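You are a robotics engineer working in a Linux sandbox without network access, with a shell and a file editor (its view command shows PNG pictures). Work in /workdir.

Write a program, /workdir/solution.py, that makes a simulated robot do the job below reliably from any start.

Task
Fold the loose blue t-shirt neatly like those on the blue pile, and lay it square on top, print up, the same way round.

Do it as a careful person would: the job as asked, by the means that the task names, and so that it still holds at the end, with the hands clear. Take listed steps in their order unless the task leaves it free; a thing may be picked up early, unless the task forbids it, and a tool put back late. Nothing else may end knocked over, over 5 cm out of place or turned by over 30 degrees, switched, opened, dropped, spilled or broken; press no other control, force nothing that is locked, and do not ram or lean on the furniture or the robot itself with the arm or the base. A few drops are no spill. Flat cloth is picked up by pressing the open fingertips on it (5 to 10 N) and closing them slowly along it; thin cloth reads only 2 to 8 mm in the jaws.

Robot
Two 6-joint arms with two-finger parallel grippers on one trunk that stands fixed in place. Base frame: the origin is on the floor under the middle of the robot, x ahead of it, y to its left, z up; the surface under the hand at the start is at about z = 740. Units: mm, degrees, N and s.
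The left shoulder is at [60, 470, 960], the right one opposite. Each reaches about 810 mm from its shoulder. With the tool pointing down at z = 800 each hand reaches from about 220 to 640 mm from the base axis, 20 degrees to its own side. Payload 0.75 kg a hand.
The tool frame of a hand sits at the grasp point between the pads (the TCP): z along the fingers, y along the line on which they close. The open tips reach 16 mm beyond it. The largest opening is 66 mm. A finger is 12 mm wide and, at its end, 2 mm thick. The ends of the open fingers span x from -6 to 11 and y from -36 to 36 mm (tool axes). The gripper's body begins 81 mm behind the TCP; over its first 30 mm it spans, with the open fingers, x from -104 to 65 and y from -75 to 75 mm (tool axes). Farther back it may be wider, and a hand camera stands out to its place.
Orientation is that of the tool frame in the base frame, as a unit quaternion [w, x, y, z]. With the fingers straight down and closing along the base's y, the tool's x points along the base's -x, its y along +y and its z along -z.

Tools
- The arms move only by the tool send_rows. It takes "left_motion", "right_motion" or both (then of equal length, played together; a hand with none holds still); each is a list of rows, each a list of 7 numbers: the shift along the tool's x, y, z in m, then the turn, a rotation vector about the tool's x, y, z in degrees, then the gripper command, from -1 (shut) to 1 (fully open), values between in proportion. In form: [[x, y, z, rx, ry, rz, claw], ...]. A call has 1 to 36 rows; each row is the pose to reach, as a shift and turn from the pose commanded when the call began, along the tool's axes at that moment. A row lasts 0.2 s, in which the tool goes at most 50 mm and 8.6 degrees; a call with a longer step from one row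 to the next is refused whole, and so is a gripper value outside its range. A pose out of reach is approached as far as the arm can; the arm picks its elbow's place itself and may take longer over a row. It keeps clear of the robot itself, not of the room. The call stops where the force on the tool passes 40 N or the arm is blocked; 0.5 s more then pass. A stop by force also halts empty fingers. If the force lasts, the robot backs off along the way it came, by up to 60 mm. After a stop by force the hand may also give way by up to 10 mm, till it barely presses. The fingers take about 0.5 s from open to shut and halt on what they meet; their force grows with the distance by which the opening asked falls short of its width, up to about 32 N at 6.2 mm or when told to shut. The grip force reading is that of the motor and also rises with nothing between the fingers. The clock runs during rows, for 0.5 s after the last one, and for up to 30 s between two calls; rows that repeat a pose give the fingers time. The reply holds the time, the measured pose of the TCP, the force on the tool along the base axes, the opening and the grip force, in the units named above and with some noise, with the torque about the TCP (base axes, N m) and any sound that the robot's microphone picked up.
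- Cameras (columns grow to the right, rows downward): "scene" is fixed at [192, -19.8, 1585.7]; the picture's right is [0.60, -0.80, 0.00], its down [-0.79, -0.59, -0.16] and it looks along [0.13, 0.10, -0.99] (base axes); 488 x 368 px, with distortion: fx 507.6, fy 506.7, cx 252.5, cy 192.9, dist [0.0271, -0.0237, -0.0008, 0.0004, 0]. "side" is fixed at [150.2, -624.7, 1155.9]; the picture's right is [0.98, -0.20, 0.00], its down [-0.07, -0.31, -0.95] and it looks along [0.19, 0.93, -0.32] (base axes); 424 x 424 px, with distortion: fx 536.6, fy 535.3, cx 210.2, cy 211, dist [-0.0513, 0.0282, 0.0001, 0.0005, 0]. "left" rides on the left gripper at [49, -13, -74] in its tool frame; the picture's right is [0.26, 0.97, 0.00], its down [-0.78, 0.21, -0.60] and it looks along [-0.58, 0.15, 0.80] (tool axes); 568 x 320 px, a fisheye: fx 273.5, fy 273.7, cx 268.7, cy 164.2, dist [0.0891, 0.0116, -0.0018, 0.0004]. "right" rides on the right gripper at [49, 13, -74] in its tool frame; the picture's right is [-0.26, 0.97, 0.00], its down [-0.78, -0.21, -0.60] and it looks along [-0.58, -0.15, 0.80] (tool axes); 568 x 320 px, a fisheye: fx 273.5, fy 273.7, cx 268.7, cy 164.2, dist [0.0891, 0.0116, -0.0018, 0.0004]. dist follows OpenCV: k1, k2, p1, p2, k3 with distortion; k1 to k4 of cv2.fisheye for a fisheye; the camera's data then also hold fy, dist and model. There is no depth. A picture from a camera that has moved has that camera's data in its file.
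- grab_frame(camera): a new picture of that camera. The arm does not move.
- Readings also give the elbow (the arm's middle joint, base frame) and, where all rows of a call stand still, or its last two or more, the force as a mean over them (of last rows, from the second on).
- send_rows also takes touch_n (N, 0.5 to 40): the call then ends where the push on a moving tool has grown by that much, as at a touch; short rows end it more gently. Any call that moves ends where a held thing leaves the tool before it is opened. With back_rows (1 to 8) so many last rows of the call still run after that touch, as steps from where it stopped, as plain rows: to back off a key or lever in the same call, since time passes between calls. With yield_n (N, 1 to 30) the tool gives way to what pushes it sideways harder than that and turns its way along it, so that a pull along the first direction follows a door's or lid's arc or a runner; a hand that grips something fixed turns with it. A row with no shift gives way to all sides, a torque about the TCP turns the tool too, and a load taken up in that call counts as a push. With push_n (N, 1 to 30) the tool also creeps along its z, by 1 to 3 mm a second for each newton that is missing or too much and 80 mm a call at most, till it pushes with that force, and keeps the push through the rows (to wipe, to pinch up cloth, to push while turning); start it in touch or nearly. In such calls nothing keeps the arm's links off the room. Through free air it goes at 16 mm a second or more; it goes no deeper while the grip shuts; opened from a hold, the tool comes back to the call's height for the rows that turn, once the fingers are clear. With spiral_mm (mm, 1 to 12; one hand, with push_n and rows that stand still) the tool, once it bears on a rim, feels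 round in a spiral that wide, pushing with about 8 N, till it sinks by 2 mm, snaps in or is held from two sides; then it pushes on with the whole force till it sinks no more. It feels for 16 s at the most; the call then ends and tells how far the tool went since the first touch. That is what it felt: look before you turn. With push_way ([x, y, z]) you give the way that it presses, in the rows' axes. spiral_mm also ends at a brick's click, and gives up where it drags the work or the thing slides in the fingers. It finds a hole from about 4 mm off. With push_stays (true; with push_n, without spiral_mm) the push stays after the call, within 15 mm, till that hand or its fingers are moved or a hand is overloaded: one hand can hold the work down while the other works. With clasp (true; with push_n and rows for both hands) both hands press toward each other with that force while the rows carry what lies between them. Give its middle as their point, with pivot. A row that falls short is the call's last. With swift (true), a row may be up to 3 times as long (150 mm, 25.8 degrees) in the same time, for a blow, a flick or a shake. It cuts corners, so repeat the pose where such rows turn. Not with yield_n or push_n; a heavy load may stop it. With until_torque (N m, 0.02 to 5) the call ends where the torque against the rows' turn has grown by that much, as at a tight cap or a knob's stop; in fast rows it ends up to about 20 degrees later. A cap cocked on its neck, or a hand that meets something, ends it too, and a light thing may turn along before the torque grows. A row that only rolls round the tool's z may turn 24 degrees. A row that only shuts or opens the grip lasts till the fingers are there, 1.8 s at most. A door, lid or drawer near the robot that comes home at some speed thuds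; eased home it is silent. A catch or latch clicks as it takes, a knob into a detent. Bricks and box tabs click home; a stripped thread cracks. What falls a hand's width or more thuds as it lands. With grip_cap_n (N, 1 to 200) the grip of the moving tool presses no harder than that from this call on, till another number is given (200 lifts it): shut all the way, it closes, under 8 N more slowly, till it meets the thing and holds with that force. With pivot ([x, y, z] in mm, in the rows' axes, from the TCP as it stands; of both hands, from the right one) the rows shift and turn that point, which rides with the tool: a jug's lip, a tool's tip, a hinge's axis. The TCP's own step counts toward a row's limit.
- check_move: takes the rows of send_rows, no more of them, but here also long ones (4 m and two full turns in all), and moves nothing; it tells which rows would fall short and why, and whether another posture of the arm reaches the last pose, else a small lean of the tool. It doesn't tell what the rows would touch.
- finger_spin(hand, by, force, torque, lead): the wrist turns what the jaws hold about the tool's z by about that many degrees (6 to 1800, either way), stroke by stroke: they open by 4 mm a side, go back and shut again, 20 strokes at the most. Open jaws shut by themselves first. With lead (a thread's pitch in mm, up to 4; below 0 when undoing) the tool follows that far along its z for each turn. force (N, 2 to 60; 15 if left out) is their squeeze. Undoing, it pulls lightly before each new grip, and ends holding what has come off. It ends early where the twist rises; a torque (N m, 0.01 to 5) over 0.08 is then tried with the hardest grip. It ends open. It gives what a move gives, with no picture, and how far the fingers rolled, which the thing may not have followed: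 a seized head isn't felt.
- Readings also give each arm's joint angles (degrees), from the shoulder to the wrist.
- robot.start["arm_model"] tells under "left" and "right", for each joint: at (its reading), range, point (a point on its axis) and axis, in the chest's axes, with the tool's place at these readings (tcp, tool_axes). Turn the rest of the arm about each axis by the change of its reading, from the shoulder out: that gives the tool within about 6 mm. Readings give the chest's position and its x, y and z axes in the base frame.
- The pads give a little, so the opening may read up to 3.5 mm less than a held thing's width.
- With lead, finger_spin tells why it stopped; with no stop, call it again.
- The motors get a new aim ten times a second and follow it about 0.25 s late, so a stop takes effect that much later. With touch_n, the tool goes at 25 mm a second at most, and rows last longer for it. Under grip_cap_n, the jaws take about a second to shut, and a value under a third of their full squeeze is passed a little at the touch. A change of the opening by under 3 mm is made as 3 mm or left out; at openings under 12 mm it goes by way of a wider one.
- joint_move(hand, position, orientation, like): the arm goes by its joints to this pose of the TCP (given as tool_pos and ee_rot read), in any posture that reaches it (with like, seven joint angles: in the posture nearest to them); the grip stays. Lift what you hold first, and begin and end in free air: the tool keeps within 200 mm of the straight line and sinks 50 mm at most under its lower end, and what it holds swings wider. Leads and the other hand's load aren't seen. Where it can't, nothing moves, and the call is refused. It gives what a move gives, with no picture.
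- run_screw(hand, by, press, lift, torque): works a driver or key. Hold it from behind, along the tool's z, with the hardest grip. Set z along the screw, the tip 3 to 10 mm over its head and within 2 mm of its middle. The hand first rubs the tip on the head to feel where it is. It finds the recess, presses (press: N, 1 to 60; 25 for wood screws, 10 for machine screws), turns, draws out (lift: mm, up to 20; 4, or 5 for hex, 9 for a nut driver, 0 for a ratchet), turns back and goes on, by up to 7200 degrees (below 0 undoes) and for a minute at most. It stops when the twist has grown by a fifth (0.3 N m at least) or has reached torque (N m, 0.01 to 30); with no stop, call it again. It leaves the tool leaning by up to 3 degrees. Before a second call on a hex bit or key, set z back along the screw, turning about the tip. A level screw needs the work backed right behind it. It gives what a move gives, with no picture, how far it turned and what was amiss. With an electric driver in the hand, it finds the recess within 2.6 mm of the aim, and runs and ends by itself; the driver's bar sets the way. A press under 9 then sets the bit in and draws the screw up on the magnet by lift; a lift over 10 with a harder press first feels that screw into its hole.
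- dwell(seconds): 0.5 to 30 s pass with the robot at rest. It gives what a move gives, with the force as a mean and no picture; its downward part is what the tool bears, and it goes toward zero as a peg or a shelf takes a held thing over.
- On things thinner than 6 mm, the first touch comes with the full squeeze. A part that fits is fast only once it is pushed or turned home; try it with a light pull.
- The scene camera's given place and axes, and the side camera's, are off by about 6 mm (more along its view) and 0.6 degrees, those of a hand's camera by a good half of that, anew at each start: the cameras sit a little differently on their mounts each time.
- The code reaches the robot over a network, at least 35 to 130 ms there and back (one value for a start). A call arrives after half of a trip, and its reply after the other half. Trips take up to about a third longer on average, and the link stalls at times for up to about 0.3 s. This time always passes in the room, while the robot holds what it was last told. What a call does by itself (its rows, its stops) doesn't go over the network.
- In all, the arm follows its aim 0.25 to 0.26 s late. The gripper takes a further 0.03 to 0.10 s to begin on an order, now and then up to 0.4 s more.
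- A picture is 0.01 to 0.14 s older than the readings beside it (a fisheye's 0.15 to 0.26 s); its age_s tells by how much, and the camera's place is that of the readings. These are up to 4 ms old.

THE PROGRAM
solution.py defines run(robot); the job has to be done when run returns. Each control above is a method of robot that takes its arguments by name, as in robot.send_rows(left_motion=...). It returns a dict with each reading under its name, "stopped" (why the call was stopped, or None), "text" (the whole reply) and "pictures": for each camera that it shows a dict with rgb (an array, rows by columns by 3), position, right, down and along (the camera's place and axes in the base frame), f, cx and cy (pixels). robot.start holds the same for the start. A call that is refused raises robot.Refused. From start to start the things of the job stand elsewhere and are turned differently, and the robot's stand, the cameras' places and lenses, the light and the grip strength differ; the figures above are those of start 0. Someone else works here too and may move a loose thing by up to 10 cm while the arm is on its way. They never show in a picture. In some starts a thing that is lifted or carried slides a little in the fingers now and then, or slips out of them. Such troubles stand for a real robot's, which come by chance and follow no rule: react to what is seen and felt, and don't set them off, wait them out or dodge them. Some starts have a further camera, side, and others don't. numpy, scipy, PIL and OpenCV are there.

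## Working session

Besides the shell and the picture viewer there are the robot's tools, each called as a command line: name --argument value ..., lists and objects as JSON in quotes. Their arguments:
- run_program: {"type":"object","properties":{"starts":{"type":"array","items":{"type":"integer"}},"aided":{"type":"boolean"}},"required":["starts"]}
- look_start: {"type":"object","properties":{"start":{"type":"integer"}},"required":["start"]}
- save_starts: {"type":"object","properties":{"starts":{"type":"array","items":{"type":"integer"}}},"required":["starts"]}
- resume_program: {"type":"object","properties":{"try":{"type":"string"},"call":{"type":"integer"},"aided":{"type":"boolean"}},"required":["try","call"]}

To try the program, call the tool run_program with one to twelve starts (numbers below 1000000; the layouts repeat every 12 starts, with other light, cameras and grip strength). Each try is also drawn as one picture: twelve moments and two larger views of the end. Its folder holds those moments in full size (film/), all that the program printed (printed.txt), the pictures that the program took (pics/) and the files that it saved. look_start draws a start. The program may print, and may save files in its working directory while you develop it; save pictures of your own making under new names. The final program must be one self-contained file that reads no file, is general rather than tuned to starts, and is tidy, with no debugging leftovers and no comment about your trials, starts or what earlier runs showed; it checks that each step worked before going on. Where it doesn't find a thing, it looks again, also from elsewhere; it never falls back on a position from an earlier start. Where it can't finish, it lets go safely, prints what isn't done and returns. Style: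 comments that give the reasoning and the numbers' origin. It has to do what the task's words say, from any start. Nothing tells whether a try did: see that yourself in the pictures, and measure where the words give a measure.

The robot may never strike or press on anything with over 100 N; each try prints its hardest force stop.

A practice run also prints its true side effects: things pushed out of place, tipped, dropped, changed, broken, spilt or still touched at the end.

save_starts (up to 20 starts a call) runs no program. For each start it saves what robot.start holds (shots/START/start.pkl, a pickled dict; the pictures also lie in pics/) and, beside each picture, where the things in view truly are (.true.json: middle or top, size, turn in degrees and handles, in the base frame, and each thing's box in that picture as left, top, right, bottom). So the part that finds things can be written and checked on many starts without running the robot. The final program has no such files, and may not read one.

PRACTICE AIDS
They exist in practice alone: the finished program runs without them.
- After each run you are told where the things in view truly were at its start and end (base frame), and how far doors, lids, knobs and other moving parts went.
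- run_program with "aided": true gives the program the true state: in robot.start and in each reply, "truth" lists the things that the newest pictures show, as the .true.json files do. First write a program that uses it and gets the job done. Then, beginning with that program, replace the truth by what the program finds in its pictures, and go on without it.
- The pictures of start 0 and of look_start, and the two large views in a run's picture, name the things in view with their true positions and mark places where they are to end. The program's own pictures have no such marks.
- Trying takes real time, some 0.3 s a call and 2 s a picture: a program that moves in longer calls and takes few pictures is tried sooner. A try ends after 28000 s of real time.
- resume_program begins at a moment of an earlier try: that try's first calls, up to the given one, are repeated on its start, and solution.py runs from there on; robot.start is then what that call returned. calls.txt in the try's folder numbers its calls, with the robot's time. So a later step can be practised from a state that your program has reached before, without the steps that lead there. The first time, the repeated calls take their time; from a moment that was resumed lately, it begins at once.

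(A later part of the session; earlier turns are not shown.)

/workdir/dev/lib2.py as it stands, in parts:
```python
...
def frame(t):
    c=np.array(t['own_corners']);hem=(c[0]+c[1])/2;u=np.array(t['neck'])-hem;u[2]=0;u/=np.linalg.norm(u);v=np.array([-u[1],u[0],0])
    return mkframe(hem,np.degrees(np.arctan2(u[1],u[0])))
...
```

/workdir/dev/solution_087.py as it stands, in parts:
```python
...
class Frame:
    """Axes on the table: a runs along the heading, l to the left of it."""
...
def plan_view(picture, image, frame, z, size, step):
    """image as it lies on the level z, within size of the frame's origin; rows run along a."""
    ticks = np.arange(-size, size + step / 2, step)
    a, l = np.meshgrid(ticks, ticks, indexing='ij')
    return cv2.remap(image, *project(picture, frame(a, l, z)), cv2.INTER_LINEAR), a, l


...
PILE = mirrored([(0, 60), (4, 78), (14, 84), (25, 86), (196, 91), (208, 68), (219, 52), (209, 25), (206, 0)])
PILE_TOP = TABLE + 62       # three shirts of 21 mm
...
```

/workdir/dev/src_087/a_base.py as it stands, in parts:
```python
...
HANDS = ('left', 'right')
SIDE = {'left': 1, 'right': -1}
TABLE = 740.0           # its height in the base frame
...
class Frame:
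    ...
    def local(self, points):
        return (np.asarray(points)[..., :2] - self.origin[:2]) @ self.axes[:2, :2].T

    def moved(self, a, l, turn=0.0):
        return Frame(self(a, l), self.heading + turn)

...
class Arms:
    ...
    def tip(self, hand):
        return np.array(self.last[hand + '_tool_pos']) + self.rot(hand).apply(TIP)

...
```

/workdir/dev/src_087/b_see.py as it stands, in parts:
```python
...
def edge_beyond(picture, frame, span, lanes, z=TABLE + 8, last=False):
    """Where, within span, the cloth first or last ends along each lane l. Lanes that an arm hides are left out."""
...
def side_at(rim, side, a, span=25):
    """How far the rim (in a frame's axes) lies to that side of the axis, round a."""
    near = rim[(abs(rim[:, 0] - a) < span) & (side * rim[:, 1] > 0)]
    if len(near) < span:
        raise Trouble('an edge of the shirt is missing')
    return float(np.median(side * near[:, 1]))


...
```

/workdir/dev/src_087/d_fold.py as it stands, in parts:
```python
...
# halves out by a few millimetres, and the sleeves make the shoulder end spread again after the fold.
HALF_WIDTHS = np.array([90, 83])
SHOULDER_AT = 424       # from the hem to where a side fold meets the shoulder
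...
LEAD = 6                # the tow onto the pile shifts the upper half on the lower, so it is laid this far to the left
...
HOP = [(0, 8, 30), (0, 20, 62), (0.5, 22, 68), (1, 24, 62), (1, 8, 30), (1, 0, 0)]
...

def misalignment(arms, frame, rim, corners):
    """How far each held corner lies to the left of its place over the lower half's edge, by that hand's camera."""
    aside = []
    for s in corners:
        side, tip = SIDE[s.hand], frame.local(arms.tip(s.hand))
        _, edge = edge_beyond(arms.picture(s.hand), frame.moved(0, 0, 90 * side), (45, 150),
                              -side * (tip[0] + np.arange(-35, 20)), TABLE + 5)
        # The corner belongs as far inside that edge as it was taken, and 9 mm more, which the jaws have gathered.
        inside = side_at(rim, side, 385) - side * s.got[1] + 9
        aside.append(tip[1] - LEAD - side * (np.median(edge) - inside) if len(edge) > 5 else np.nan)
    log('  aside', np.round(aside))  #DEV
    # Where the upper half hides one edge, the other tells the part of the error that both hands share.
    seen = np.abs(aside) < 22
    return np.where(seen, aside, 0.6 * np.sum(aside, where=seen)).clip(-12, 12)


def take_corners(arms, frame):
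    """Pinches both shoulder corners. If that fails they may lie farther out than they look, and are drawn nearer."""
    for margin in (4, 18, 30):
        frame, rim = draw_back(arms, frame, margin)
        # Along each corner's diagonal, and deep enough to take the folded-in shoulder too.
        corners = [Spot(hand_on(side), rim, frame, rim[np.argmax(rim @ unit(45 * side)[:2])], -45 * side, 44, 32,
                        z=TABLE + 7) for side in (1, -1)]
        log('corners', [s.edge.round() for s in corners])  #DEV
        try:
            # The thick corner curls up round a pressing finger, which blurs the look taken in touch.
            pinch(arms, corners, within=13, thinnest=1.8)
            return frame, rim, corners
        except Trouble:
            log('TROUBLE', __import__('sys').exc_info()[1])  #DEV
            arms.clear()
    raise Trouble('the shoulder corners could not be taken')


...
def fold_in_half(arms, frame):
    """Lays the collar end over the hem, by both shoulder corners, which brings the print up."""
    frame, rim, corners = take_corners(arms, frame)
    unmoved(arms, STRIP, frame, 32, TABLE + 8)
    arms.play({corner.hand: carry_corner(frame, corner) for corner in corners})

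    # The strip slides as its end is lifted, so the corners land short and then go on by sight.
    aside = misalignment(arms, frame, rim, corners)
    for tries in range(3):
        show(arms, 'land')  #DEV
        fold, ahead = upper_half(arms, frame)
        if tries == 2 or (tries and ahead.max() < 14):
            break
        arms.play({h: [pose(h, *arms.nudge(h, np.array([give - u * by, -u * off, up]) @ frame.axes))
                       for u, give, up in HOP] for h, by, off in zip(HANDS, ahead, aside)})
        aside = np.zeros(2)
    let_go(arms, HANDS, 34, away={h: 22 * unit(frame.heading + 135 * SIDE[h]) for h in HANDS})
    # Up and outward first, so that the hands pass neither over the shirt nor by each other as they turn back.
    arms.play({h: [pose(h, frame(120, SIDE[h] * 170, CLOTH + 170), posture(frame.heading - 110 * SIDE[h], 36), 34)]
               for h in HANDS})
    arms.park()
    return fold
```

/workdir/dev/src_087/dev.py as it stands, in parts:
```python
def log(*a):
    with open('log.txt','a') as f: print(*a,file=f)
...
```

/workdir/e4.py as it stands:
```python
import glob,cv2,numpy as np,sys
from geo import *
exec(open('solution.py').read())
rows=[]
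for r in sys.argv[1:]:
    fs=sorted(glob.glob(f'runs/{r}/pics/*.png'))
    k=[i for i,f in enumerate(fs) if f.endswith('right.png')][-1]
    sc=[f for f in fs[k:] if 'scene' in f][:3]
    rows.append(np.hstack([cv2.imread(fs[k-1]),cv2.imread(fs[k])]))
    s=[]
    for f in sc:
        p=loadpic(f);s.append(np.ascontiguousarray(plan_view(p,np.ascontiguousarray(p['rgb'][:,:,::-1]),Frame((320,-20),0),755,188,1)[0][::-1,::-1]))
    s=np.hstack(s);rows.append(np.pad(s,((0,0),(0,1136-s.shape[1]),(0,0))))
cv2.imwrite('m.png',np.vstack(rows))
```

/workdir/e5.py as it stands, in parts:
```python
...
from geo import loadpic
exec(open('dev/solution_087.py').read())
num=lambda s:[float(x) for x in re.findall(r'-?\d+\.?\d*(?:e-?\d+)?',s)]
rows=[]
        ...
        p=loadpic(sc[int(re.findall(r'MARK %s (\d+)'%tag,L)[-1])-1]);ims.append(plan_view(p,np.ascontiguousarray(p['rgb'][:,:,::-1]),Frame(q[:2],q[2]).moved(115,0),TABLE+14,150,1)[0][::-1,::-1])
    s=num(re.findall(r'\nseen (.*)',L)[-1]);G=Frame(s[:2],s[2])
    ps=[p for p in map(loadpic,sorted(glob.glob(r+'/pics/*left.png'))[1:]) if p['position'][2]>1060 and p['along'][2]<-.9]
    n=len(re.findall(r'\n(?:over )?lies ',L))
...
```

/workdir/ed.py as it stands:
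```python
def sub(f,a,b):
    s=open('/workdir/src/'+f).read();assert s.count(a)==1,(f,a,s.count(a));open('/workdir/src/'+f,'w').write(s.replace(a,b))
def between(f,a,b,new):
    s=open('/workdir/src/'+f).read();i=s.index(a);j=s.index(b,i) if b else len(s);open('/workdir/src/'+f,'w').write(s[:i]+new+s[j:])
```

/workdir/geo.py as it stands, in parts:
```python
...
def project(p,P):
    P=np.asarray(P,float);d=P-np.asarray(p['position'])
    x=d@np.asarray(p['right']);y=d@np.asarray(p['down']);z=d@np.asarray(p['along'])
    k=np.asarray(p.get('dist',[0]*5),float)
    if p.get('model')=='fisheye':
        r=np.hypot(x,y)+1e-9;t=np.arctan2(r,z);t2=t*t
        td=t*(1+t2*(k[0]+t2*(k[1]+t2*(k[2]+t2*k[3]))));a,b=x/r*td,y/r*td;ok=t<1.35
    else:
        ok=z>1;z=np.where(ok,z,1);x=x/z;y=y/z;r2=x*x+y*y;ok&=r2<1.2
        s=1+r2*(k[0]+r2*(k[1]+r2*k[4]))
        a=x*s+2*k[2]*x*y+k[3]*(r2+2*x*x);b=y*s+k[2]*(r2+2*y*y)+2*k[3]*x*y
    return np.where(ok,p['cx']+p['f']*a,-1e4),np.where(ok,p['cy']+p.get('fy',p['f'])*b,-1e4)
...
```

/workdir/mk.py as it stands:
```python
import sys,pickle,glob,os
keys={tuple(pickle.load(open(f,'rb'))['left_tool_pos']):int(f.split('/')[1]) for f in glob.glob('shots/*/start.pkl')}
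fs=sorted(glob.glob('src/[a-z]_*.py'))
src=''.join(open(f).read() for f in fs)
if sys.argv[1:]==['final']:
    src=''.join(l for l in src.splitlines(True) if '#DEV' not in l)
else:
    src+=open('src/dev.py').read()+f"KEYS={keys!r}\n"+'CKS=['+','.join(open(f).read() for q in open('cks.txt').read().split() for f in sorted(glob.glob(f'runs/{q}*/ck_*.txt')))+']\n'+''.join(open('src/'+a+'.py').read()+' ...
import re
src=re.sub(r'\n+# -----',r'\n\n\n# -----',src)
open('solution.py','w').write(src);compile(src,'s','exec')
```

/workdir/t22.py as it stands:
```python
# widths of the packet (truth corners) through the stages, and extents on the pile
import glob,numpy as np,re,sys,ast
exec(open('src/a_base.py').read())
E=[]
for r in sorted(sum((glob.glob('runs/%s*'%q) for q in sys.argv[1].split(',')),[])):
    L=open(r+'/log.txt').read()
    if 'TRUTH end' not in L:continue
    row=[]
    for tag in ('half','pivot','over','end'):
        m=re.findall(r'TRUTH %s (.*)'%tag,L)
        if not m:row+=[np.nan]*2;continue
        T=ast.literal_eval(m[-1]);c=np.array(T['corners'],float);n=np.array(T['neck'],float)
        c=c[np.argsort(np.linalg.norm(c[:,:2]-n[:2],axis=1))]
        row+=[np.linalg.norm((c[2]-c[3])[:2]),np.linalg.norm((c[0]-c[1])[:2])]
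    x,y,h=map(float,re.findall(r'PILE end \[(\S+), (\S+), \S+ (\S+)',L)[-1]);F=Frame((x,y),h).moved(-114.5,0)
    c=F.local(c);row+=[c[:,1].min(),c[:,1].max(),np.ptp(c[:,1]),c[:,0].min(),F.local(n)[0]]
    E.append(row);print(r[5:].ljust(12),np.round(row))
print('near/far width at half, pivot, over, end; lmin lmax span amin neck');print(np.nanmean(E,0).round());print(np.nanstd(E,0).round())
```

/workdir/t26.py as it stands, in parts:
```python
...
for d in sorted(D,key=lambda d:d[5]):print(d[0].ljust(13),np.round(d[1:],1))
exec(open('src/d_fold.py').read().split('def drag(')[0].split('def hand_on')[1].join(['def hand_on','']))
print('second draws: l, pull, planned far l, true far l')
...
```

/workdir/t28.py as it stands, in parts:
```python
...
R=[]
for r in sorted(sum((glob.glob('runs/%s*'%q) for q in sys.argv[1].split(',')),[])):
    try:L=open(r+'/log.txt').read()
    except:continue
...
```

View /workdir/m.png

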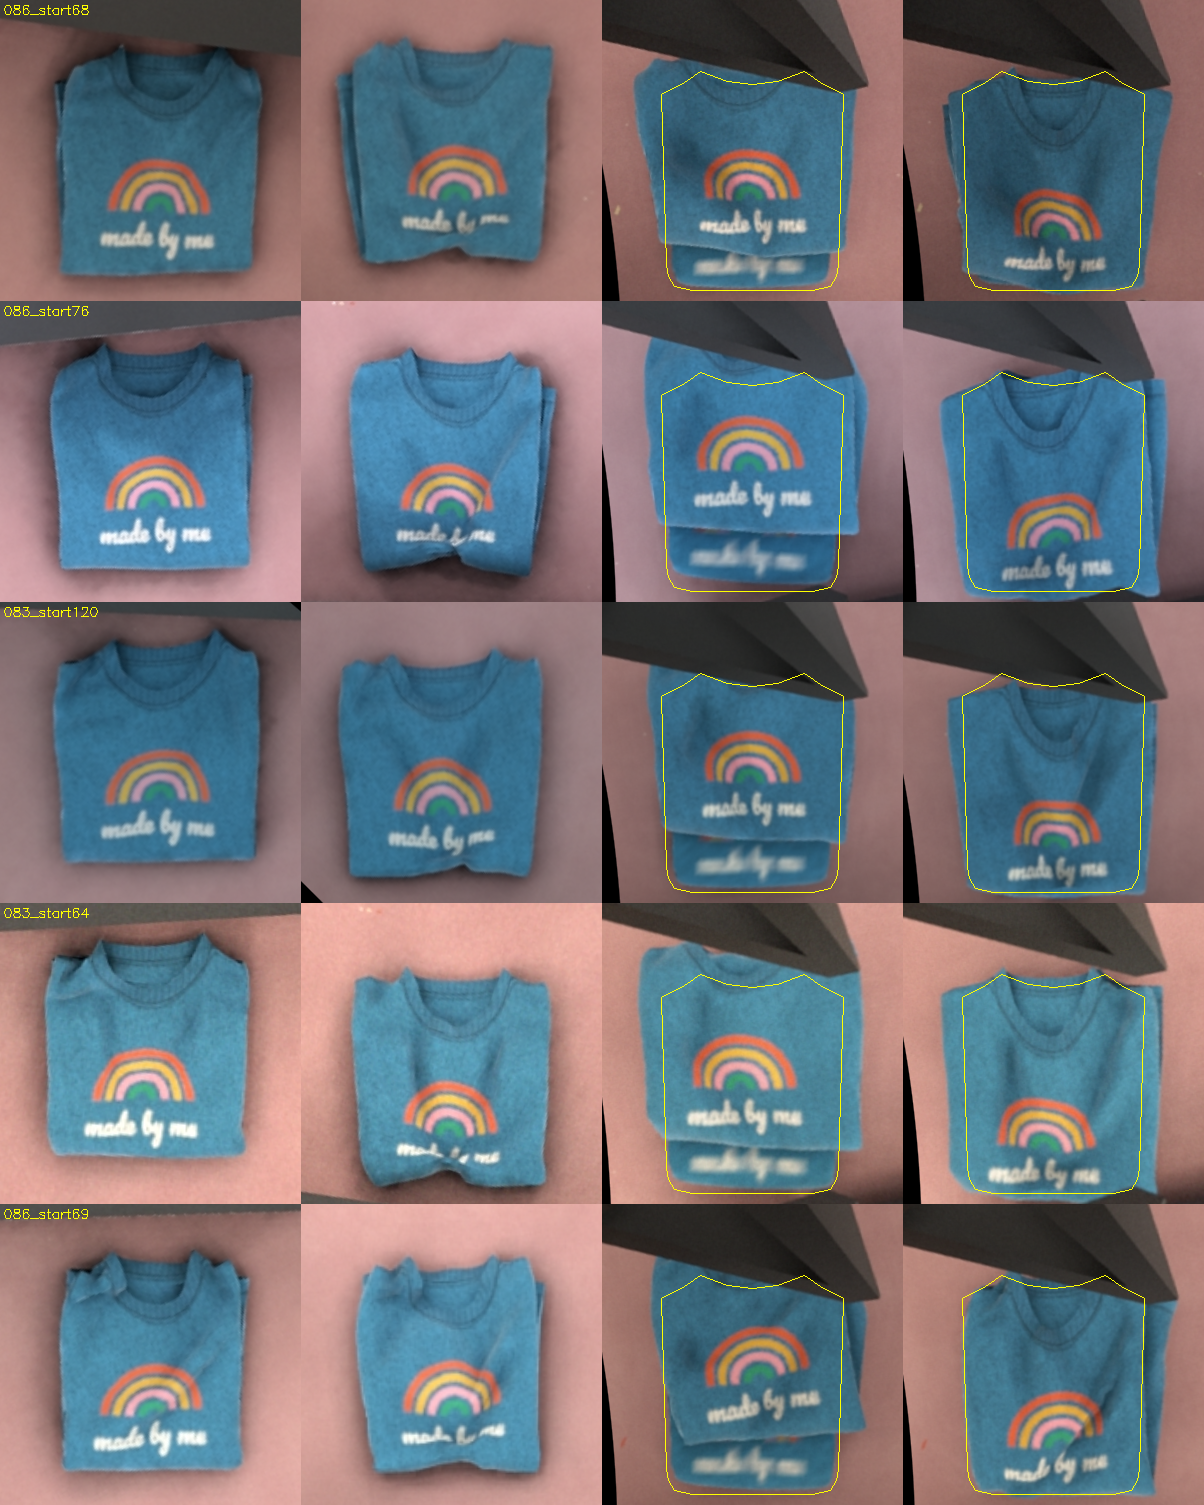

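```bash
cd /workdir && python - <<'EOF'
from ed import *
between('d_fold.py','def misalignment(','def take_corners(','''def misalignment(arms, frame, rim):
    """How far the held corners lie to the left of their place over the hem, which may have swung aside.

    Each side of the hem shows to the scene camera and to the hand over it, unless an arm or the upper half hides it.
    """
    scene, tips, swung = arms.picture('scene'), {h: frame.local(arms.tip(h)) for h in HANDS}, []
    for h, side in SIDE.items():
        for picture, lanes, z in ((scene, np.arange(32, 70), TABLE + 8),
                                  (arms.picture(h), tips[h][0] + np.arange(-35, 20), TABLE + 5)):
            _, edge = edge_beyond(picture, frame.moved(0, 0, 90 * side), (45, 150), -side * lanes, z)
            if len(edge) > 5:
                swung.append(side * (np.median(edge) - side_at(rim, side, 45)))
    log('  swung', np.round(swung), 'tips', np.round([tips[h][1] for h in HANDS]))  #DEV
    # One such measure is good to about 7 mm, and a stray one must not outweigh the others.
    swing = np.clip(swung, -20, 20).mean() if swung else 0
    return np.clip((tips['left'][1] + tips['right'][1]) / 2 - swing - LEAD, -20, 20)


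''')
sub('d_fold.py',"    aside = misalignment(arms, frame, rim, corners)\n","    aside = misalignment(arms, frame, rim)\n    log('  aside', np.round([aside, aside]))  #DEV\n")
sub('d_fold.py',"""np.array([give - u * by, -u * off, up]) @ frame.axes))
                       for u, give, up in HOP] for h, by, off in zip(HANDS, ahead, aside)})
        aside = np.zeros(2)""","""np.array([give - u * by, -u * aside, up]) @ frame.axes))
                       for u, give, up in HOP] for h, by in zip(HANDS, ahead)})
        aside = 0""")
sub('d_fold.py',"HALF_WIDTHS = np.array([90, 83])","HALF_WIDTHS = np.array([87, 80])")
EOF
python mk.py x3
```

```text
(no output)
```

run_program --starts '[144,145,146,147,148,149,150,151,152,153,154,155]' --aided true

```text
start 144: the program ran to its end; ended at 195 s after 141 calls; force stops 0; side effects: none; picture: runs/089_start144/film.png
truly, at the start (base frame, mm): blue t-shirt middle [457.0, -1.0, 742.0], its own corners (two of the hem, then the upper outer ends) [[304.0, -242.0, 742.0], [180.0, 67.0, 742.0], [469.0, 276.0, 743.0], [657.0, -192.0, 743.0]], the middle of its top edge [645.0, 75.0, 742.0], 100% lying open; folded blue t-shirt middle [363.0, 419.0, 792.0], turned -88.0 degrees; folded blue t-shirt middle [376.0, 420.0, 771.0], turned -87.0 degrees; folded blue t-shirt middle [369.0, 423.0, 750.0], turned -90.0 degrees
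truly, at the end (base frame, mm): blue t-shirt middle [347.0, 434.0, 817.0], its own corners (two of the hem, then the upper outer ends) [[445.0, 503.0, 809.0], [437.0, 360.0, 808.0], [376.0, 438.0, 807.0], [332.0, 438.0, 812.0]], the middle of its top edge [447.0, 439.0, 810.0], 25% lying open; folded blue t-shirt middle [353.0, 424.0, 792.0], turned -94.0 degrees; folded blue t-shirt middle [375.0, 419.0, 771.0], turned -87.0 degrees; folded blue t-shirt middle [368.0, 423.0, 750.0], turned -90.0 degrees

start 145: the program ran to its end; ended at 196 s after 142 calls; force stops 0; side effects: none; picture: runs/089_start145/film.png
truly, at the start (base frame, mm): blue t-shirt middle [432.0, 63.0, 742.0], its own corners (two of the hem, then the upper outer ends) [[191.0, -89.0, 742.0], [211.0, 243.0, 742.0], [562.0, 308.0, 743.0], [532.0, -195.0, 743.0]], the middle of its top edge [635.0, 51.0, 742.0], 100% lying open; folded blue t-shirt middle [373.0, 536.0, 792.0], turned -116.0 degrees; folded blue t-shirt middle [379.0, 533.0, 771.0], turned -115.0 degrees; folded blue t-shirt middle [376.0, 541.0, 750.0], turned -117.0 degrees
truly, at the end (base frame, mm): blue t-shirt middle [373.0, 540.0, 816.0], its own corners (two of the hem, then the upper outer ends) [[484.0, 562.0, 809.0], [421.0, 431.0, 808.0], [425.0, 558.0, 816.0], [360.0, 536.0, 808.0]], the middle of its top edge [469.0, 495.0, 806.0], 25% lying open

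start 146: the program ran to its end; ended at 203 s after 147 calls; force stops 0; side effects: none; picture: runs/089_start146/film.png
truly, at the start (base frame, mm): blue t-shirt middle [458.0, 92.0, 742.0], its own corners (two of the hem, then the upper outer ends) [[243.0, -95.0, 742.0], [212.0, 236.0, 742.0], [549.0, 354.0, 743.0], [596.0, -148.0, 743.0]], the middle of its top edge [660.0, 111.0, 742.0], 100% lying open; folded blue t-shirt middle [398.0, 500.0, 792.0], turned -115.0 degrees; folded blue t-shirt middle [405.0, 496.0, 771.0], turned -113.0 degrees; folded blue t-shirt middle [401.0, 505.0, 750.0], turned -116.0 degrees
truly, at the end (base frame, mm): blue t-shirt middle [394.0, 501.0, 815.0], its own corners (two of the hem, then the upper outer ends) [[489.0, 530.0, 808.0], [451.0, 399.0, 808.0], [446.0, 516.0, 815.0], [416.0, 501.0, 807.0]], the middle of its top edge [491.0, 449.0, 804.0], 27% lying open; folded blue t-shirt middle [399.0, 499.0, 792.0], turned -115.0 degrees; folded blue t-shirt middle [405.0, 496.0, 771.0], turned -113.0 degrees; folded blue t-shirt middle [402.0, 505.0, 750.0], turned -116.0 degrees

start 147: the program ran to its end; ended at 198 s after 141 calls; force stops 0; side effects: none; picture: runs/089_start147/film.png
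truly, at the start (base frame, mm): blue t-shirt middle [438.0, 28.0, 742.0], its own corners (two of the hem, then the upper outer ends) [[197.0, -123.0, 742.0], [218.0, 209.0, 742.0], [569.0, 273.0, 743.0], [537.0, -231.0, 743.0]], the middle of its top edge [641.0, 16.0, 742.0], 100% lying open
truly, at the end (base frame, mm): blue t-shirt middle [366.0, 503.0, 816.0], its own corners (two of the hem, then the upper outer ends) [[483.0, 528.0, 809.0], [418.0, 392.0, 808.0], [398.0, 524.0, 823.0], [364.0, 520.0, 808.0]], the middle of its top edge [454.0, 447.0, 811.0], 26% lying open; folded blue t-shirt middle [376.0, 505.0, 792.0], turned -114.0 degrees; folded blue t-shirt middle [383.0, 501.0, 771.0], turned -113.0 degrees

start 148: the program ran to its end; ended at 205 s after 142 calls; force stops 0; side effects: none; picture: runs/089_start148/film.png
truly, at the start (base frame, mm): blue t-shirt middle [451.0, 41.0, 742.0], its own corners (two of the hem, then the upper outer ends) [[212.0, -115.0, 742.0], [228.0, 218.0, 742.0], [578.0, 287.0, 743.0], [554.0, -217.0, 743.0]], the middle of its top edge [654.0, 31.0, 742.0], 100% lying open; folded blue t-shirt middle [339.0, 468.0, 792.0], turned -106.0 degrees; folded blue t-shirt middle [347.0, 460.0, 771.0], turned -105.0 degrees; folded blue t-shirt middle [342.0, 469.0, 750.0], turned -108.0 degrees
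truly, at the end (base frame, mm): blue t-shirt middle [320.0, 470.0, 817.0], its own corners (two of the hem, then the upper outer ends) [[428.0, 525.0, 809.0], [397.0, 379.0, 809.0], [325.0, 497.0, 811.0], [326.0, 451.0, 807.0]], the middle of its top edge [423.0, 432.0, 814.0], 26% lying open; folded blue t-shirt middle [340.0, 468.0, 792.0], turned -106.0 degrees; folded blue t-shirt middle [347.0, 460.0, 771.0], turned -105.0 degrees; folded blue t-shirt middle [342.0, 469.0, 750.0], turned -108.0 degrees

start 149: the program ran to its end; ended at 209 s after 138 calls; force stops 0; side effects: none; picture: runs/089_start149/film.png
truly, at the start (base frame, mm): blue t-shirt middle [446.0, -66.0, 742.0], its own corners (two of the hem, then the upper outer ends) [[228.0, -250.0, 742.0], [202.0, 82.0, 742.0], [541.0, 194.0, 743.0], [580.0, -308.0, 743.0]], the middle of its top edge [648.0, -50.0, 742.0], 100% lying open; folded blue t-shirt middle [395.0, 393.0, 792.0], turned -90.0 degrees; folded blue t-shirt middle [407.0, 392.0, 771.0], turned -89.0 degrees; folded blue t-shirt middle [399.0, 396.0, 750.0], turned -92.0 degrees
truly, at the end (base frame, mm): blue t-shirt middle [383.0, 394.0, 815.0], its own corners (two of the hem, then the upper outer ends) [[477.0, 466.0, 808.0], [489.0, 317.0, 809.0], [415.0, 430.0, 807.0], [421.0, 392.0, 811.0]], the middle of its top edge [483.0, 388.0, 809.0], 26% lying open; folded blue t-shirt middle [395.0, 393.0, 792.0], turned -90.0 degrees; folded blue t-shirt middle [408.0, 392.0, 771.0], turned -89.0 degrees; folded blue t-shirt middle [399.0, 395.0, 750.0], turned -92.0 degrees

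start 150: the program ran to its end; ended at 202 s after 142 calls; force stops 0; side effects: none; picture: runs/089_start150/film.png
truly, at the start (base frame, mm): blue t-shirt middle [444.0, -66.0, 742.0], its own corners (two of the hem, then the upper outer ends) [[216.0, -238.0, 742.0], [209.0, 95.0, 742.0], [553.0, 189.0, 743.0], [565.0, -316.0, 743.0]], the middle of its top edge [647.0, -62.0, 742.0], 100% lying open; folded blue t-shirt middle [398.0, 495.0, 792.0], turned -70.0 degrees; folded blue t-shirt middle [409.0, 496.0, 771.0], turned -69.0 degrees
truly, at the end (base frame, mm): blue t-shirt middle [387.0, 489.0, 815.0], its own corners (two of the hem, then the upper outer ends) [[457.0, 585.0, 809.0], [503.0, 452.0, 808.0], [401.0, 495.0, 807.0], [417.0, 475.0, 811.0]], the middle of its top edge [480.0, 527.0, 820.0], 26% lying open; folded blue t-shirt middle [398.0, 495.0, 792.0], turned -70.0 degrees; folded blue t-shirt middle [409.0, 496.0, 771.0], turned -69.0 degrees; folded blue t-shirt middle [402.0, 501.0, 750.0], turned -72.0 degrees

start 151: the program ran to its end; ended at 225 s after 157 calls; force stops 0; side effects: none; picture: runs/089_start151/film.png
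truly, at the start (base frame, mm): blue t-shirt middle [430.0, 40.0, 742.0], its own corners (two of the hem, then the upper outer ends) [[189.0, -111.0, 742.0], [210.0, 221.0, 742.0], [561.0, 285.0, 743.0], [528.0, -219.0, 743.0]], the middle of its top edge [633.0, 28.0, 742.0], 100% lying open; folded blue t-shirt middle [377.0, 409.0, 792.0], turned -80.0 degrees; folded blue t-shirt middle [389.0, 415.0, 771.0], turned -79.0 degrees; folded blue t-shirt middle [382.0, 419.0, 750.0], turned -82.0 degrees
truly, at the end (base frame, mm): blue t-shirt middle [370.0, 407.0, 815.0], its own corners (two of the hem, then the upper outer ends) [[451.0, 500.0, 808.0], [478.0, 346.0, 807.0], [395.0, 426.0, 814.0], [378.0, 397.0, 807.0]], the middle of its top edge [473.0, 426.0, 811.0], 27% lying open; folded blue t-shirt middle [377.0, 409.0, 792.0], turned -80.0 degrees; folded blue t-shirt middle [389.0, 415.0, 771.0], turned -79.0 degrees; folded blue t-shirt middle [382.0, 419.0, 750.0], turned -82.0 degrees

start 152: the program ran to its end; ended at 190 s after 126 calls; force stops 0; side effects: none; picture: runs/089_start152/film.png
truly, at the start (base frame, mm): blue t-shirt middle [428.0, -39.0, 742.0], its own corners (two of the hem, then the upper outer ends) [[205.0, -217.0, 742.0], [188.0, 115.0, 742.0], [530.0, 219.0, 743.0], [556.0, -285.0, 743.0]], the middle of its top edge [631.0, -28.0, 742.0], 100% lying open; folded blue t-shirt middle [408.0, 385.0, 792.0], turned -69.0 degrees; folded blue t-shirt middle [419.0, 384.0, 771.0], turned -67.0 degrees; folded blue t-shirt middle [412.0, 388.0, 750.0], turned -70.0 degrees
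truly, at the end (base frame, mm): blue t-shirt middle [401.0, 381.0, 817.0], its own corners (two of the hem, then the upper outer ends) [[461.0, 476.0, 810.0], [504.0, 346.0, 807.0], [412.0, 402.0, 807.0], [438.0, 360.0, 823.0]], the middle of its top edge [502.0, 430.0, 804.0], 26% lying open; folded blue t-shirt middle [408.0, 384.0, 792.0], turned -68.0 degrees; folded blue t-shirt middle [419.0, 384.0, 771.0], turned -67.0 degrees; folded blue t-shirt middle [411.0, 388.0, 750.0], turned -70.0 degrees

start 153: the program ran to its end; ended at 203 s after 135 calls; force stops 0; side effects: none; picture: runs/089_start153/film.png
truly, at the start (base frame, mm): blue t-shirt middle [451.0, 53.0, 742.0], its own corners (two of the hem, then the upper outer ends) [[223.0, -119.0, 742.0], [216.0, 214.0, 742.0], [560.0, 308.0, 743.0], [572.0, -197.0, 742.0]], the middle of its top edge [654.0, 57.0, 742.0], 100% lying open; folded blue t-shirt middle [388.0, 442.0, 792.0], turned -79.0 degrees; folded blue t-shirt middle [400.0, 447.0, 771.0], turned -77.0 degrees; folded blue t-shirt middle [393.0, 452.0, 750.0], turned -80.0 degrees
truly, at the end (base frame, mm): blue t-shirt middle [383.0, 439.0, 816.0], its own corners (two of the hem, then the upper outer ends) [[462.0, 527.0, 808.0], [491.0, 387.0, 808.0], [413.0, 485.0, 819.0], [407.0, 422.0, 807.0]], the middle of its top edge [488.0, 458.0, 811.0], 26% lying open; folded blue t-shirt middle [389.0, 442.0, 792.0], turned -78.0 degrees; folded blue t-shirt middle [401.0, 447.0, 771.0], turned -77.0 degrees; folded blue t-shirt middle [394.0, 452.0, 750.0], turned -80.0 degrees

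start 154: the program ran to its end; ended at 206 s after 144 calls; force stops 0; side effects: none; picture: runs/089_start154/film.png
truly, at the start (base frame, mm): blue t-shirt middle [460.0, 68.0, 742.0], its own corners (two of the hem, then the upper outer ends) [[231.0, -102.0, 742.0], [226.0, 231.0, 742.0], [569.0, 321.0, 742.0], [579.0, -183.0, 743.0]], the middle of its top edge [663.0, 71.0, 742.0], 100% lying open; folded blue t-shirt middle [371.0, 412.0, 792.0], turned -70.0 degrees; folded blue t-shirt middle [382.0, 411.0, 771.0], turned -68.0 degrees; folded blue t-shirt middle [374.0, 416.0, 750.0], turned -71.0 degrees
truly, at the end (base frame, mm): blue t-shirt middle [351.0, 408.0, 816.0], its own corners (two of the hem, then the upper outer ends) [[403.0, 508.0, 808.0], [465.0, 381.0, 808.0], [352.0, 443.0, 810.0], [352.0, 412.0, 807.0]], the middle of its top edge [454.0, 439.0, 809.0], 25% lying open; folded blue t-shirt middle [372.0, 411.0, 792.0], turned -69.0 degrees; folded blue t-shirt middle [382.0, 411.0, 771.0], turned -68.0 degrees; folded blue t-shirt middle [375.0, 416.0, 750.0], turned -71.0 degrees

start 155: the program ran to its end; ended at 199 s after 142 calls; force stops 0; side effects: none; picture: runs/089_start155/film.png
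truly, at the start (base frame, mm): blue t-shirt middle [437.0, 20.0, 742.0], its own corners (two of the hem, then the upper outer ends) [[199.0, -137.0, 742.0], [213.0, 196.0, 742.0], [563.0, 267.0, 743.0], [541.0, -237.0, 743.0]], the middle of its top edge [640.0, 11.0, 742.0], 100% lying open; folded blue t-shirt middle [344.0, 496.0, 792.0], turned -64.0 degrees
truly, at the end (base frame, mm): blue t-shirt middle [340.0, 501.0, 816.0], its own corners (two of the hem, then the upper outer ends) [[387.0, 598.0, 808.0], [440.0, 488.0, 807.0], [359.0, 544.0, 817.0], [330.0, 515.0, 807.0]], the middle of its top edge [442.0, 543.0, 804.0], 26% lying open; folded blue t-shirt middle [344.0, 496.0, 792.0], turned -64.0 degrees; folded blue t-shirt middle [354.0, 495.0, 771.0], turned -63.0 degrees; folded blue t-shirt middle [346.0, 497.0, 750.0], turned -66.0 degrees
```

```bash
cd /workdir; python t22.py 089 2>/dev/null | tr -s ' '; python t28.py 089 | head -14; python t21.py 089; grep -h "swung\|TROUBLE\|MISS\|STOP" runs/089*/log.txt; cat > e6.py <<'EOF'
# dev runs: last top view of each try, with the pile's outline
import glob,cv2,numpy as np,sys,re,ast
from geo import loadpic
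exec(open('dev/solution_087.py').read())
num=lambda s:[float(x) for x in re.findall(r'-?\d+\.?\d*(?:e-?\d+)?',s)]
ims=[]
for r in sorted(sum((glob.glob('runs/%s*'%q) for q in sys.argv[1].split(',')),[])):
    L=open(r+'/log.txt').read()
    if '\nseen ' not in L:continue
    s=num(re.findall(r'\nseen (.*)',L)[-1]);G=Frame(s[:2],s[2])
    p=[p for p in map(loadpic,sorted(glob.glob(r+'/pics/*left.png'))[1:]) if p['position'][2]>1060 and p['along'][2]<-.9][-1]
    im=np.ascontiguousarray(plan_view(p,np.ascontiguousarray(p['rgb'][:,:,::-1]),G.moved(115,0),PILE_TOP+10,150,1)[0][::-1,::-1])
    cv2.polylines(im,[np.array([(150-l,150-(a-115)) for a,l in PILE]).round().astype('i4')],True,(0,255,255),1)
    cv2.putText(im,r[5:],(3,14),0,0.45,(0,255,255),1);ims.append(im)
c=4
while len(ims)%c:ims.append(ims[0]*0)
cv2.imwrite('m.png',np.vstack([np.hstack(ims[i:i+c]) for i in range(0,len(ims),c)]))
EOF
python e6.py 089
```

```text
089_start144 [166. 178. nan nan 165. 181. 157. 178. -82. 107. 189. 4. 207.]
089_start145 [174. 175. nan nan 172. 161. 166. 183. -90. 93. 183. 19. 219.]
089_start146 [178. 152. nan nan 176. 192. 171. 198. -95. 102. 197. 6. 219.]
089_start147 [ 177. 181. nan nan 174. 176. 168. 186. -100. 86. 186. 4.
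 209.]
089_start148 [175. 172. nan nan 171. 174. 165. 189. -93. 96. 189. -4. 204.]
089_start149 [ 166. 169. nan nan 163. 190. 156. 197. -100. 97. 197. 4.
 202.]
089_start150 [178. 185. nan nan 172. 194. 164. 184. -98. 86. 184. 2. 202.]
089_start151 [178. 186. nan nan 173. 189. 167. 193. -93. 99. 193. 6. 212.]
089_start152 [166. 167. nan nan 159. 175. 154. 182. -96. 86. 182. 8. 219.]
089_start153 [167. 170. nan nan 164. 173. 154. 186. -95. 91. 186. 10. 215.]
089_start154 [166. 171. nan nan 170. 173. 164. 189. -89. 103. 192. -5. 201.]
089_start155 [173. 174. nan nan 172. 166. 164. 177. -86. 93. 179. 17. 223.]
near/far width at half, pivot, over, end; lmin lmax span amin neck
[172. 173. nan nan 169. 179. 163. 187. -93. 95. 188. 6. 211.]
[ 5. 9. nan nan 5. 10. 6. 6. 5. 7. 6. 7. 7.]
089_start144  [21 16 12 16  1 -7] hem [-15  -2  -1  -8  -3   1] farw [178 178 178] 2 ['[1. 1.]']
089_start145  [15 20 17 20 -5 -6] hem [-3 -4  0 -9 -6  1] farw [175 183 183] 2 ['[-7. -7.]']
089_start146  [23 28 29 32  8  6] hem [ 1 -4 -3 -8  2  5] farw [151 198 198] 2 ['[-3. -3.]']
089_start147  [24 20 24 24 10 10] hem [10  4  3 -3 -5 -2] farw [181 186 186] 2 ['[3. 3.]']
089_start148  [16 34 34 38 24 16] hem [  4 -16 -15 -23 -18 -13] farw [172 189 189] 2 ['[-2. -2.]']
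089_start149  [10 14 11 12 -2  3] hem [ 5 -8 -4 -6 -8  0] farw [169 197 197] 2 ['[1. 1.]']
089_start150  [12 13 10 14 -2 -8] hem [ 11  -5  -5  -6 -10   1] farw [185 184 184] 2 ['[-3. -3.]']
089_start151  [ 8  5  2  4 -3 -1] hem [ 3 -2 -2 -3 -2  4] farw [185 193 193] 2 ['[-1. -1.]']
089_start152  [ 12   8   2   3 -13 -11] hem [-11  -2  -3  -9 -12  -3] farw [166 182 182] 2 ['[-1. -1.]']
089_start153  [ 4 12 11 19 -1  1] hem [ -4  -6  -8 -22  -9  -6] farw [170 186 186] 2 ['[-8. -8.]']
089_start154  [21 23 26 31 14 13] hem [-16 -10 -11 -20  -9  -4] farw [171 189 189] 2 ['[-6. -6.]']
089_start155  [20 24 22 25  9 13] hem [-10  -7  -7 -19 -23 -13] farw [174 177 177] 2 ['[-2. -2.]']
[ 15.3  18.   16.7  19.8   3.3   2.5 173.  186.7 186.7]
[ 6.3  8.   9.9 10.5  9.6  8.9  8.8  6.4  6.4]
089_start144 T(61 5|259 -2) M(54 4|-9) 
      l10 pull -20. 0. P(34 3|-5) M(36 3|-3) T(47 1|244 8) 
      l5 pull -37. 0. P(0 3|0) M(-5 -2|9) T(12 -4|208 19) drag [-1.  0.  0.] corners l [-82.  74. -70. 107.] top 849
089_start145 T(60 4|256 -5) M(49 3|-8) 
      l10 pull -15. 0. P(34 2|-5) M(38 0|-8) T(53 4|251 3) 
      l10 pull -39. 0. P(0 -1|-1) M(0 -3|-1) T(19 -1|208 1) drag [0. 0. 0.] corners l [-84.  82. -90.  93.] top 842
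089_start146 T(57 6|246 5) M(54 1|-5) 
      l5 pull -20. 0. P(34 0|-4) M(33 -6|-3) T(37 0|232 2) 
      l10 pull -33. 6. P(0 0|0) M(4 -6|-2) T(8 -2|203 3) drag [ 1. -1.  0.] corners l [-87.  84. -95. 102.] top 842
089_start147 T(57 -8|254 2) M(49 -10|0) 
      l10 pull -15. 4. P(34 -6|1) M(39 -9|2) T(44 -8|242 6) 
      l0 pull -39. 6. P(0 -2|0) M(-6 -10|-6) T(7 -6|206 -7) drag [1. 0. 0.] corners l [ -90.   79. -100.   86.] top 844
089_start148 T(62 0|247 5) M(55 0|-6) 
      l5 pull -21. 0. P(34 0|-4) M(39 -3|-5) T(42 -2|236 3) 
      l5 pull -39. 0. P(0 -3|-1) M(-5 -6|0) T(-3 -5|192 2) drag [1. 0. 0.] corners l [-88.  77. -93.  96.] top 855
089_start149 T(73 -4|258 12) M(64 -6|6) 
      l0 pull -30. 3. P(34 -2|4) M(28 -5|4) T(40 -4|232 8) 
      l0 pull -28. 6. P(0 2|1) M(-4 0|-3) T(5 0|205 -1) drag [0. 0. 0.] corners l [ -78.   78. -100.   97.] top 843
089_start150 T(71 5|252 -5) M(64 1|-9) 
      l5 pull -30. 0. P(34 0|-5) M(31 0|-6) T(41 4|234 -8) 
      l10 pull -31. 0. P(0 -1|-1) M(-7 -1|-6) T(6 3|204 -6) drag [0. 0. 0.] corners l [-78.  85. -98.  86.] top 842
089_start151 T(65 1|256 14) M(55 -5|13) 
      l-10 pull -22. 2. P(34 -2|7) M(31 -2|10) T(42 1|240 10) 
      l-20 pull -32. 0. P(0 -1|0) M(-4 -6|0) T(8 -3|210 3) drag [0. 0. 0.] corners l [-86.  81. -93.  99.] top 843
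089_start152 T(54 -3|251 4) M(40 -2|3) 
      l-5 pull -40. 0. P(0 -1|0) M(-3 -6|-1) T(9 -3|204 -5) drag [ 0. -1.  1.] corners l [-80.  74. -96.  86.] top 847
089_start153 T(66 -7|251 11) M(55 -10|4) 
      l0 pull -21. 2. P(34 -7|2) M(34 -8|2) T(47 -9|239 7) 
      l0 pull -34. 6. P(0 -1|0) M(-2 -4|-3) T(12 -4|208 -2) drag [1. 0. 1.] corners l [-81.  72. -95.  91.] top 842
089_start154 T(67 -5|256 9) M(63 1|0) 
      l0 pull -29. 0. P(34 1|0) M(34 -1|1) T(38 -7|231 4) 
      l0 pull -34. 0. P(0 -1|0) M(-9 -4|4) T(1 -7|187 9) drag [ 1. -1.  1.] corners l [-89.  75. -85. 103.] top 842
089_start155 T(83 -9|269 17) M(69 -9|14) 
      l-5 pull -35. 3. P(34 -5|6) M(40 -3|13) T(53 -7|249 11) 
      l-15 pull -41. 0. P(0 -2|0) M(1 0|8) T(18 -4|210 5) drag [0. 0. 0.] corners l [-86.  78. -84.  93.] top 843
[  8.6  -2.9 203.7   1.7] [6.  2.8 6.9 6.8]
  swung [ 2.  4. -4. -6.] tips [ 72. -60.]
  swung [8. 6. 2. 8.] tips [ 70. -59.]
  swung [ 4. 10. -0.] tips [ 76. -61.]
  swung [  0. -10.  -8.] tips [ 68. -62.]
  swung [ 8.  2.  2. -4.] tips [ 71. -57.]
  swung [ 4. -6. -6. -0.] tips [ 66. -58.]
  swung [-4. -6. -4. -8.] tips [ 71. -77.]
TROUBLE a place to grip is out of reach
  swung [-4. 12.] tips [ 78. -61.]
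  swung [ -1.   8.  -4. -10.] tips [ 67. -61.]
  swung [ 6.  8.  4. 10.] tips [ 69. -60.]
  swung [ 8. 14.  6. -2.] tips [ 74. -62.]
  swung [ 4. -4.  2. -2.] tips [ 65. -58.]
```

View /workdir/m.png

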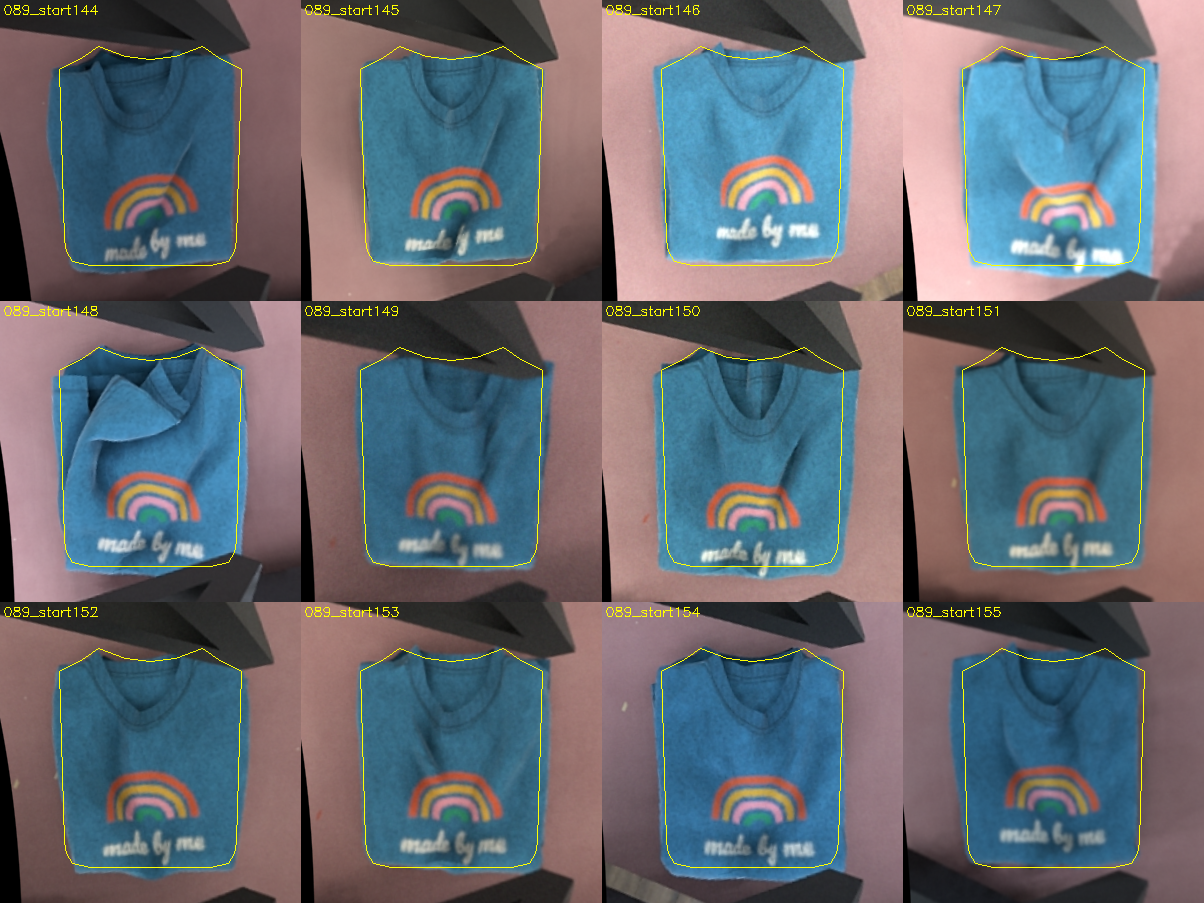

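```bash
cd /workdir && sed -n '/^MARK drawn/,/^MARK pile/p' runs/089_start148/log.txt | cut -c1-250; python e4.py 089_start148 089_start146; grep -B25 -A12 "TROUBLE" runs/089_start151/log.txt | cut -c1-200
```

```text
MARK drawn 10
TRUTH drawn {'corners': [[621, -83, 747], [640, 85, 752], [215, 125, 745], [207, -35, 756]], 'top_z': 770, 'own_corners': [[218, -28, 758], [220, 106, 747], [510, 0, 755], [564, 72, 763]], 'neck': [636, 7, 742]}
corners [array([426.,  81.]), array([418., -84.])]
  look left [-2.  8.] 0 0.97 lag [-2. -0. -0.] tilt 36.0 az -45.0 rise 0
  look right [ 0. -6.] 0 0.99 lag [-2.  2.  3.] tilt 28.0 az 45.0 rise 0
   press [('l', 1.1, np.float64(747.1), np.float64(10.8), 9.3), ('r', 1.1, np.float64(745.3), np.float64(9.0), 9.9)]
   press [('l', 1.1, np.float64(746.7), np.float64(14.3), 12.6), ('r', 1.1, np.float64(745.1), np.float64(12.7), 11.6)]
down t 72.0 | l [628.  89. 732.] e[ 4. -3. 14.] F[-13.   7.  13.] w44.5 | r [605. -79. 732.] e[ 2.  4. 13.] F[-14.  -9.  12.] w44.3
  look left [-8.  7.] 6 0.96 lag [ 4. -3. 14.] tilt 36.0 az -45.0 rise 3
  miss left [-13.   9.]
  look right [-8. -2.] -4 0.98 lag [ 2.  4. 13.] tilt 28.0 az 45.0 rise 1
  miss right [-10.  -3.]
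   press [('l', 1.1, np.float64(747.5), np.float64(8.5), 8.2)]
   press [('l', 1.1, np.float64(747.2), np.float64(12.4), 10.9)]
down t 75.8 | l [615.  98. 735.] e[ 2. -4. 12.] F[-11.   6.  11.] w44.6
  look left [2. 1.] 4 0.94 lag [ 2. -4. 12.] tilt 36.0 az -45.0 rise 3
  miss left [4. 2.]
shut t 77.1 | l [615.  98. 735.] e[ -1. -10.  12.] F[-7.  3.  9.] w2.9 | r [605. -79. 732.] e[-1. 13. 14.] F[-4. -1. 10.] w2.2
unmoved [12.  3.] 0.99
  swung [ 8.  2.  2. -4.] tips [ 71. -57.]
  aside [-2. -2.]
land t 82.6 | l [289. 117. 774.] e[ 5. -1.  6.] F[ 3. -1.  4.] w2.7 | r [266. -14. 774.] e[4. 3. 7.] F[2. 2. 4.] w1.8
MARK land 13
TRUTH land {'corners': [[235, -35, 754], [438, -43, 749], [431, 133, 745], [239, 131, 743]], 'top_z': 808, 'own_corners': [[247, -29, 756], [244, 111, 747], [368, 27, 757], [356, 68, 745]], 'neck': [308, 59, 782]}
rainbow 0.92 (array([ 44., -21.]), 0.0)
  fold [232.1 240.1] 105 hem 44
land t 84.9 | l [258. 122. 774.] e[ 5. -1.  6.] F[ 2. -2.  4.] w2.7 | r [220.  -7. 774.] e[4. 3. 6.] F[2. 2. 3.] w2.0
MARK land 14
TRUTH land {'corners': [[234, -42, 748], [420, -40, 756], [425, 137, 746], [234, 130, 743]], 'top_z': 798, 'own_corners': [[244, -35, 749], [239, 111, 747], [329, 29, 751], [321, 67, 745]], 'neck': [217, 73, 751]}
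rainbow 1.01 (array([ 64., -20.]), 0.0)
  fold [217.2 225.2] 142 hem 64
locate [427.  48.] 177.3 0.95
packet [426.  48.] 177.2844698144549 [236. 190.]
MARK half 15
TRUTH half {'corners': [[234, -42, 748], [423, -38, 767], [426, 137, 745], [234, 130, 742]], 'top_z': 792, 'own_corners': [[244, -36, 749], [239, 111, 747], [330, 29, 751], [321, 67, 745]], 'neck': [219, 72, 744]}
rainbow 1.06 (array([63., -6.]), -4.0)
pile? (380, 460) [350. 436.] -18.0 0.99
pile [350. 436.] -16.0 0.97
MARK pile 15
locate [212.  37.] -7.0 0.99
strip [212.  37.] -7.0 len 440.0 w [178, 179, 174, 175, 178] off 9.4
MARK second 11
TRUTH second {'corners': [[620, -101, 745], [641, 61, 746], [224, 119, 748], [198, -56, 757]], 'top_z': 774, 'own_corners': [[203, -46, 747], [231, 113, 756], [551, -2, 758], [562, 41, 756]], 'neck': 
pull 1 [-20.  -1.   0.] to [195.  34.   0.] -5
  look left [ -2. -18.] 2 0.99 lag [ 2. -3.  6.] tilt 16.0 az -180.0 rise 0
   press [('l', 0.62, np.float64(745.4), np.float64(5.8), 7.9)]
   press [('l', 0.62, np.float64(744.6), np.float64(7.5), 10.2)]
   press [('l', 0.62, np.float64(743.8), np.float64(8.9), 13.1)]
down t 52.1 | l [251. 102. 735.] e[ 1. -4.  9.] F[-4.  7. 13.] w36.6
  look left [-0. -0.] 4 0.95 lag [ 1. -4.  9.] tilt 16.0 az -180.0 rise 0
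  miss left [ 2. -2.]
shut t 54.7 | l [251. 102. 735.] e[ 2. -6.  9.] F[-3.  5. 11.] w5.9
locate [196.  43.] -6.5 0.99
strip [197.  45.] -6.7 len 440.0 w [174, 178, 175, 176, 178] off 0.0
MARK drawn 12
TRUTH drawn {'corners': [[605, -95, 745], [630, 66, 748], [212, 124, 754], [183, -48, 756]], 'top_z': 774, 'own_corners': [[187, -36, 747], [219, 115, 761], [536, 6, 759], [548, 49, 756]], 'neck': [62
corners [array([420.,  89.]), array([420., -89.])]
  look left [ 19. -24.] -6 0.99 lag [-1. -3.  4.] tilt 32.0 az -45.0 rise 0
  look left [2. 1.] -12 0.94 lag [-1. -3.  5.] tilt 42.0 az -30.0 rise 0
  look right [ 1. -5.] 10 0.95 lag [-0.  2.  3.] tilt 22.0 az 45.0 rise 0
   press [('l', 1.1, np.float64(751.9), np.float64(15.6), 9.3), ('r', 1.1, np.float64(746.8), np.float64(10.5), 8.5)]
   press [('l', 1.1, np.float64(751.6), np.float64(19.2), 18.2), ('r', 1.1, np.float64(746.5), np.float64(14.1), 11.8)]
down t 70.8 | l [638.  58. 732.] e[ 3. -7. 19.] F[-17.  11.  18.] w43.6 | r [598. -93. 732.] e[ 3.  3. 14.] F[-13. -10.  12.] w44.2
  look left [ 6. -7.] -12 0.91 lag [ 3. -7. 19.] tilt 42.0 az -30.0 rise 8
TROUBLE a place to grip is out of reach
locate [199.  46.] -7.2 0.99
strip [198.  45.] -7.0 len 440.0 w [173, 179, 176, 175, 178] off 0.0
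MARK second 13
TRUTH second {'corners': [[605, -95, 745], [631, 65, 746], [215, 124, 754], [184, -46, 756]], 'top_z': 773, 'own_corners': [[189, -35, 747], [222, 115, 761], [539, 6, 759], [549, 49, 756]], 'neck': [6
pull -1 [ -4. -35.   0.] to [185.   7.   0.] -1
  look right [-0. -1.] -2 0.97 lag [2. 0. 6.] tilt 16.0 az 180.0 rise 0
   press [('r', 0.76, np.float64(750.6), np.float64(11.8), 13.0)]
down t 82.4 | r [220. -43. 739.] e[ 4.  4. 12.] F[-1. -3. 13.] w36.0
  look right [0. 3.] -4 0.97 lag [ 4.  4. 12.] tilt 16.0 az 180.0 rise 7
  miss right [-1.  1.]
shut t 83.6 | r [220. -43. 739.] e[ 4.  6. 13.] F[-2. -4. 13.] w5.0
locate [182.   5.] -0.2 1.0
```

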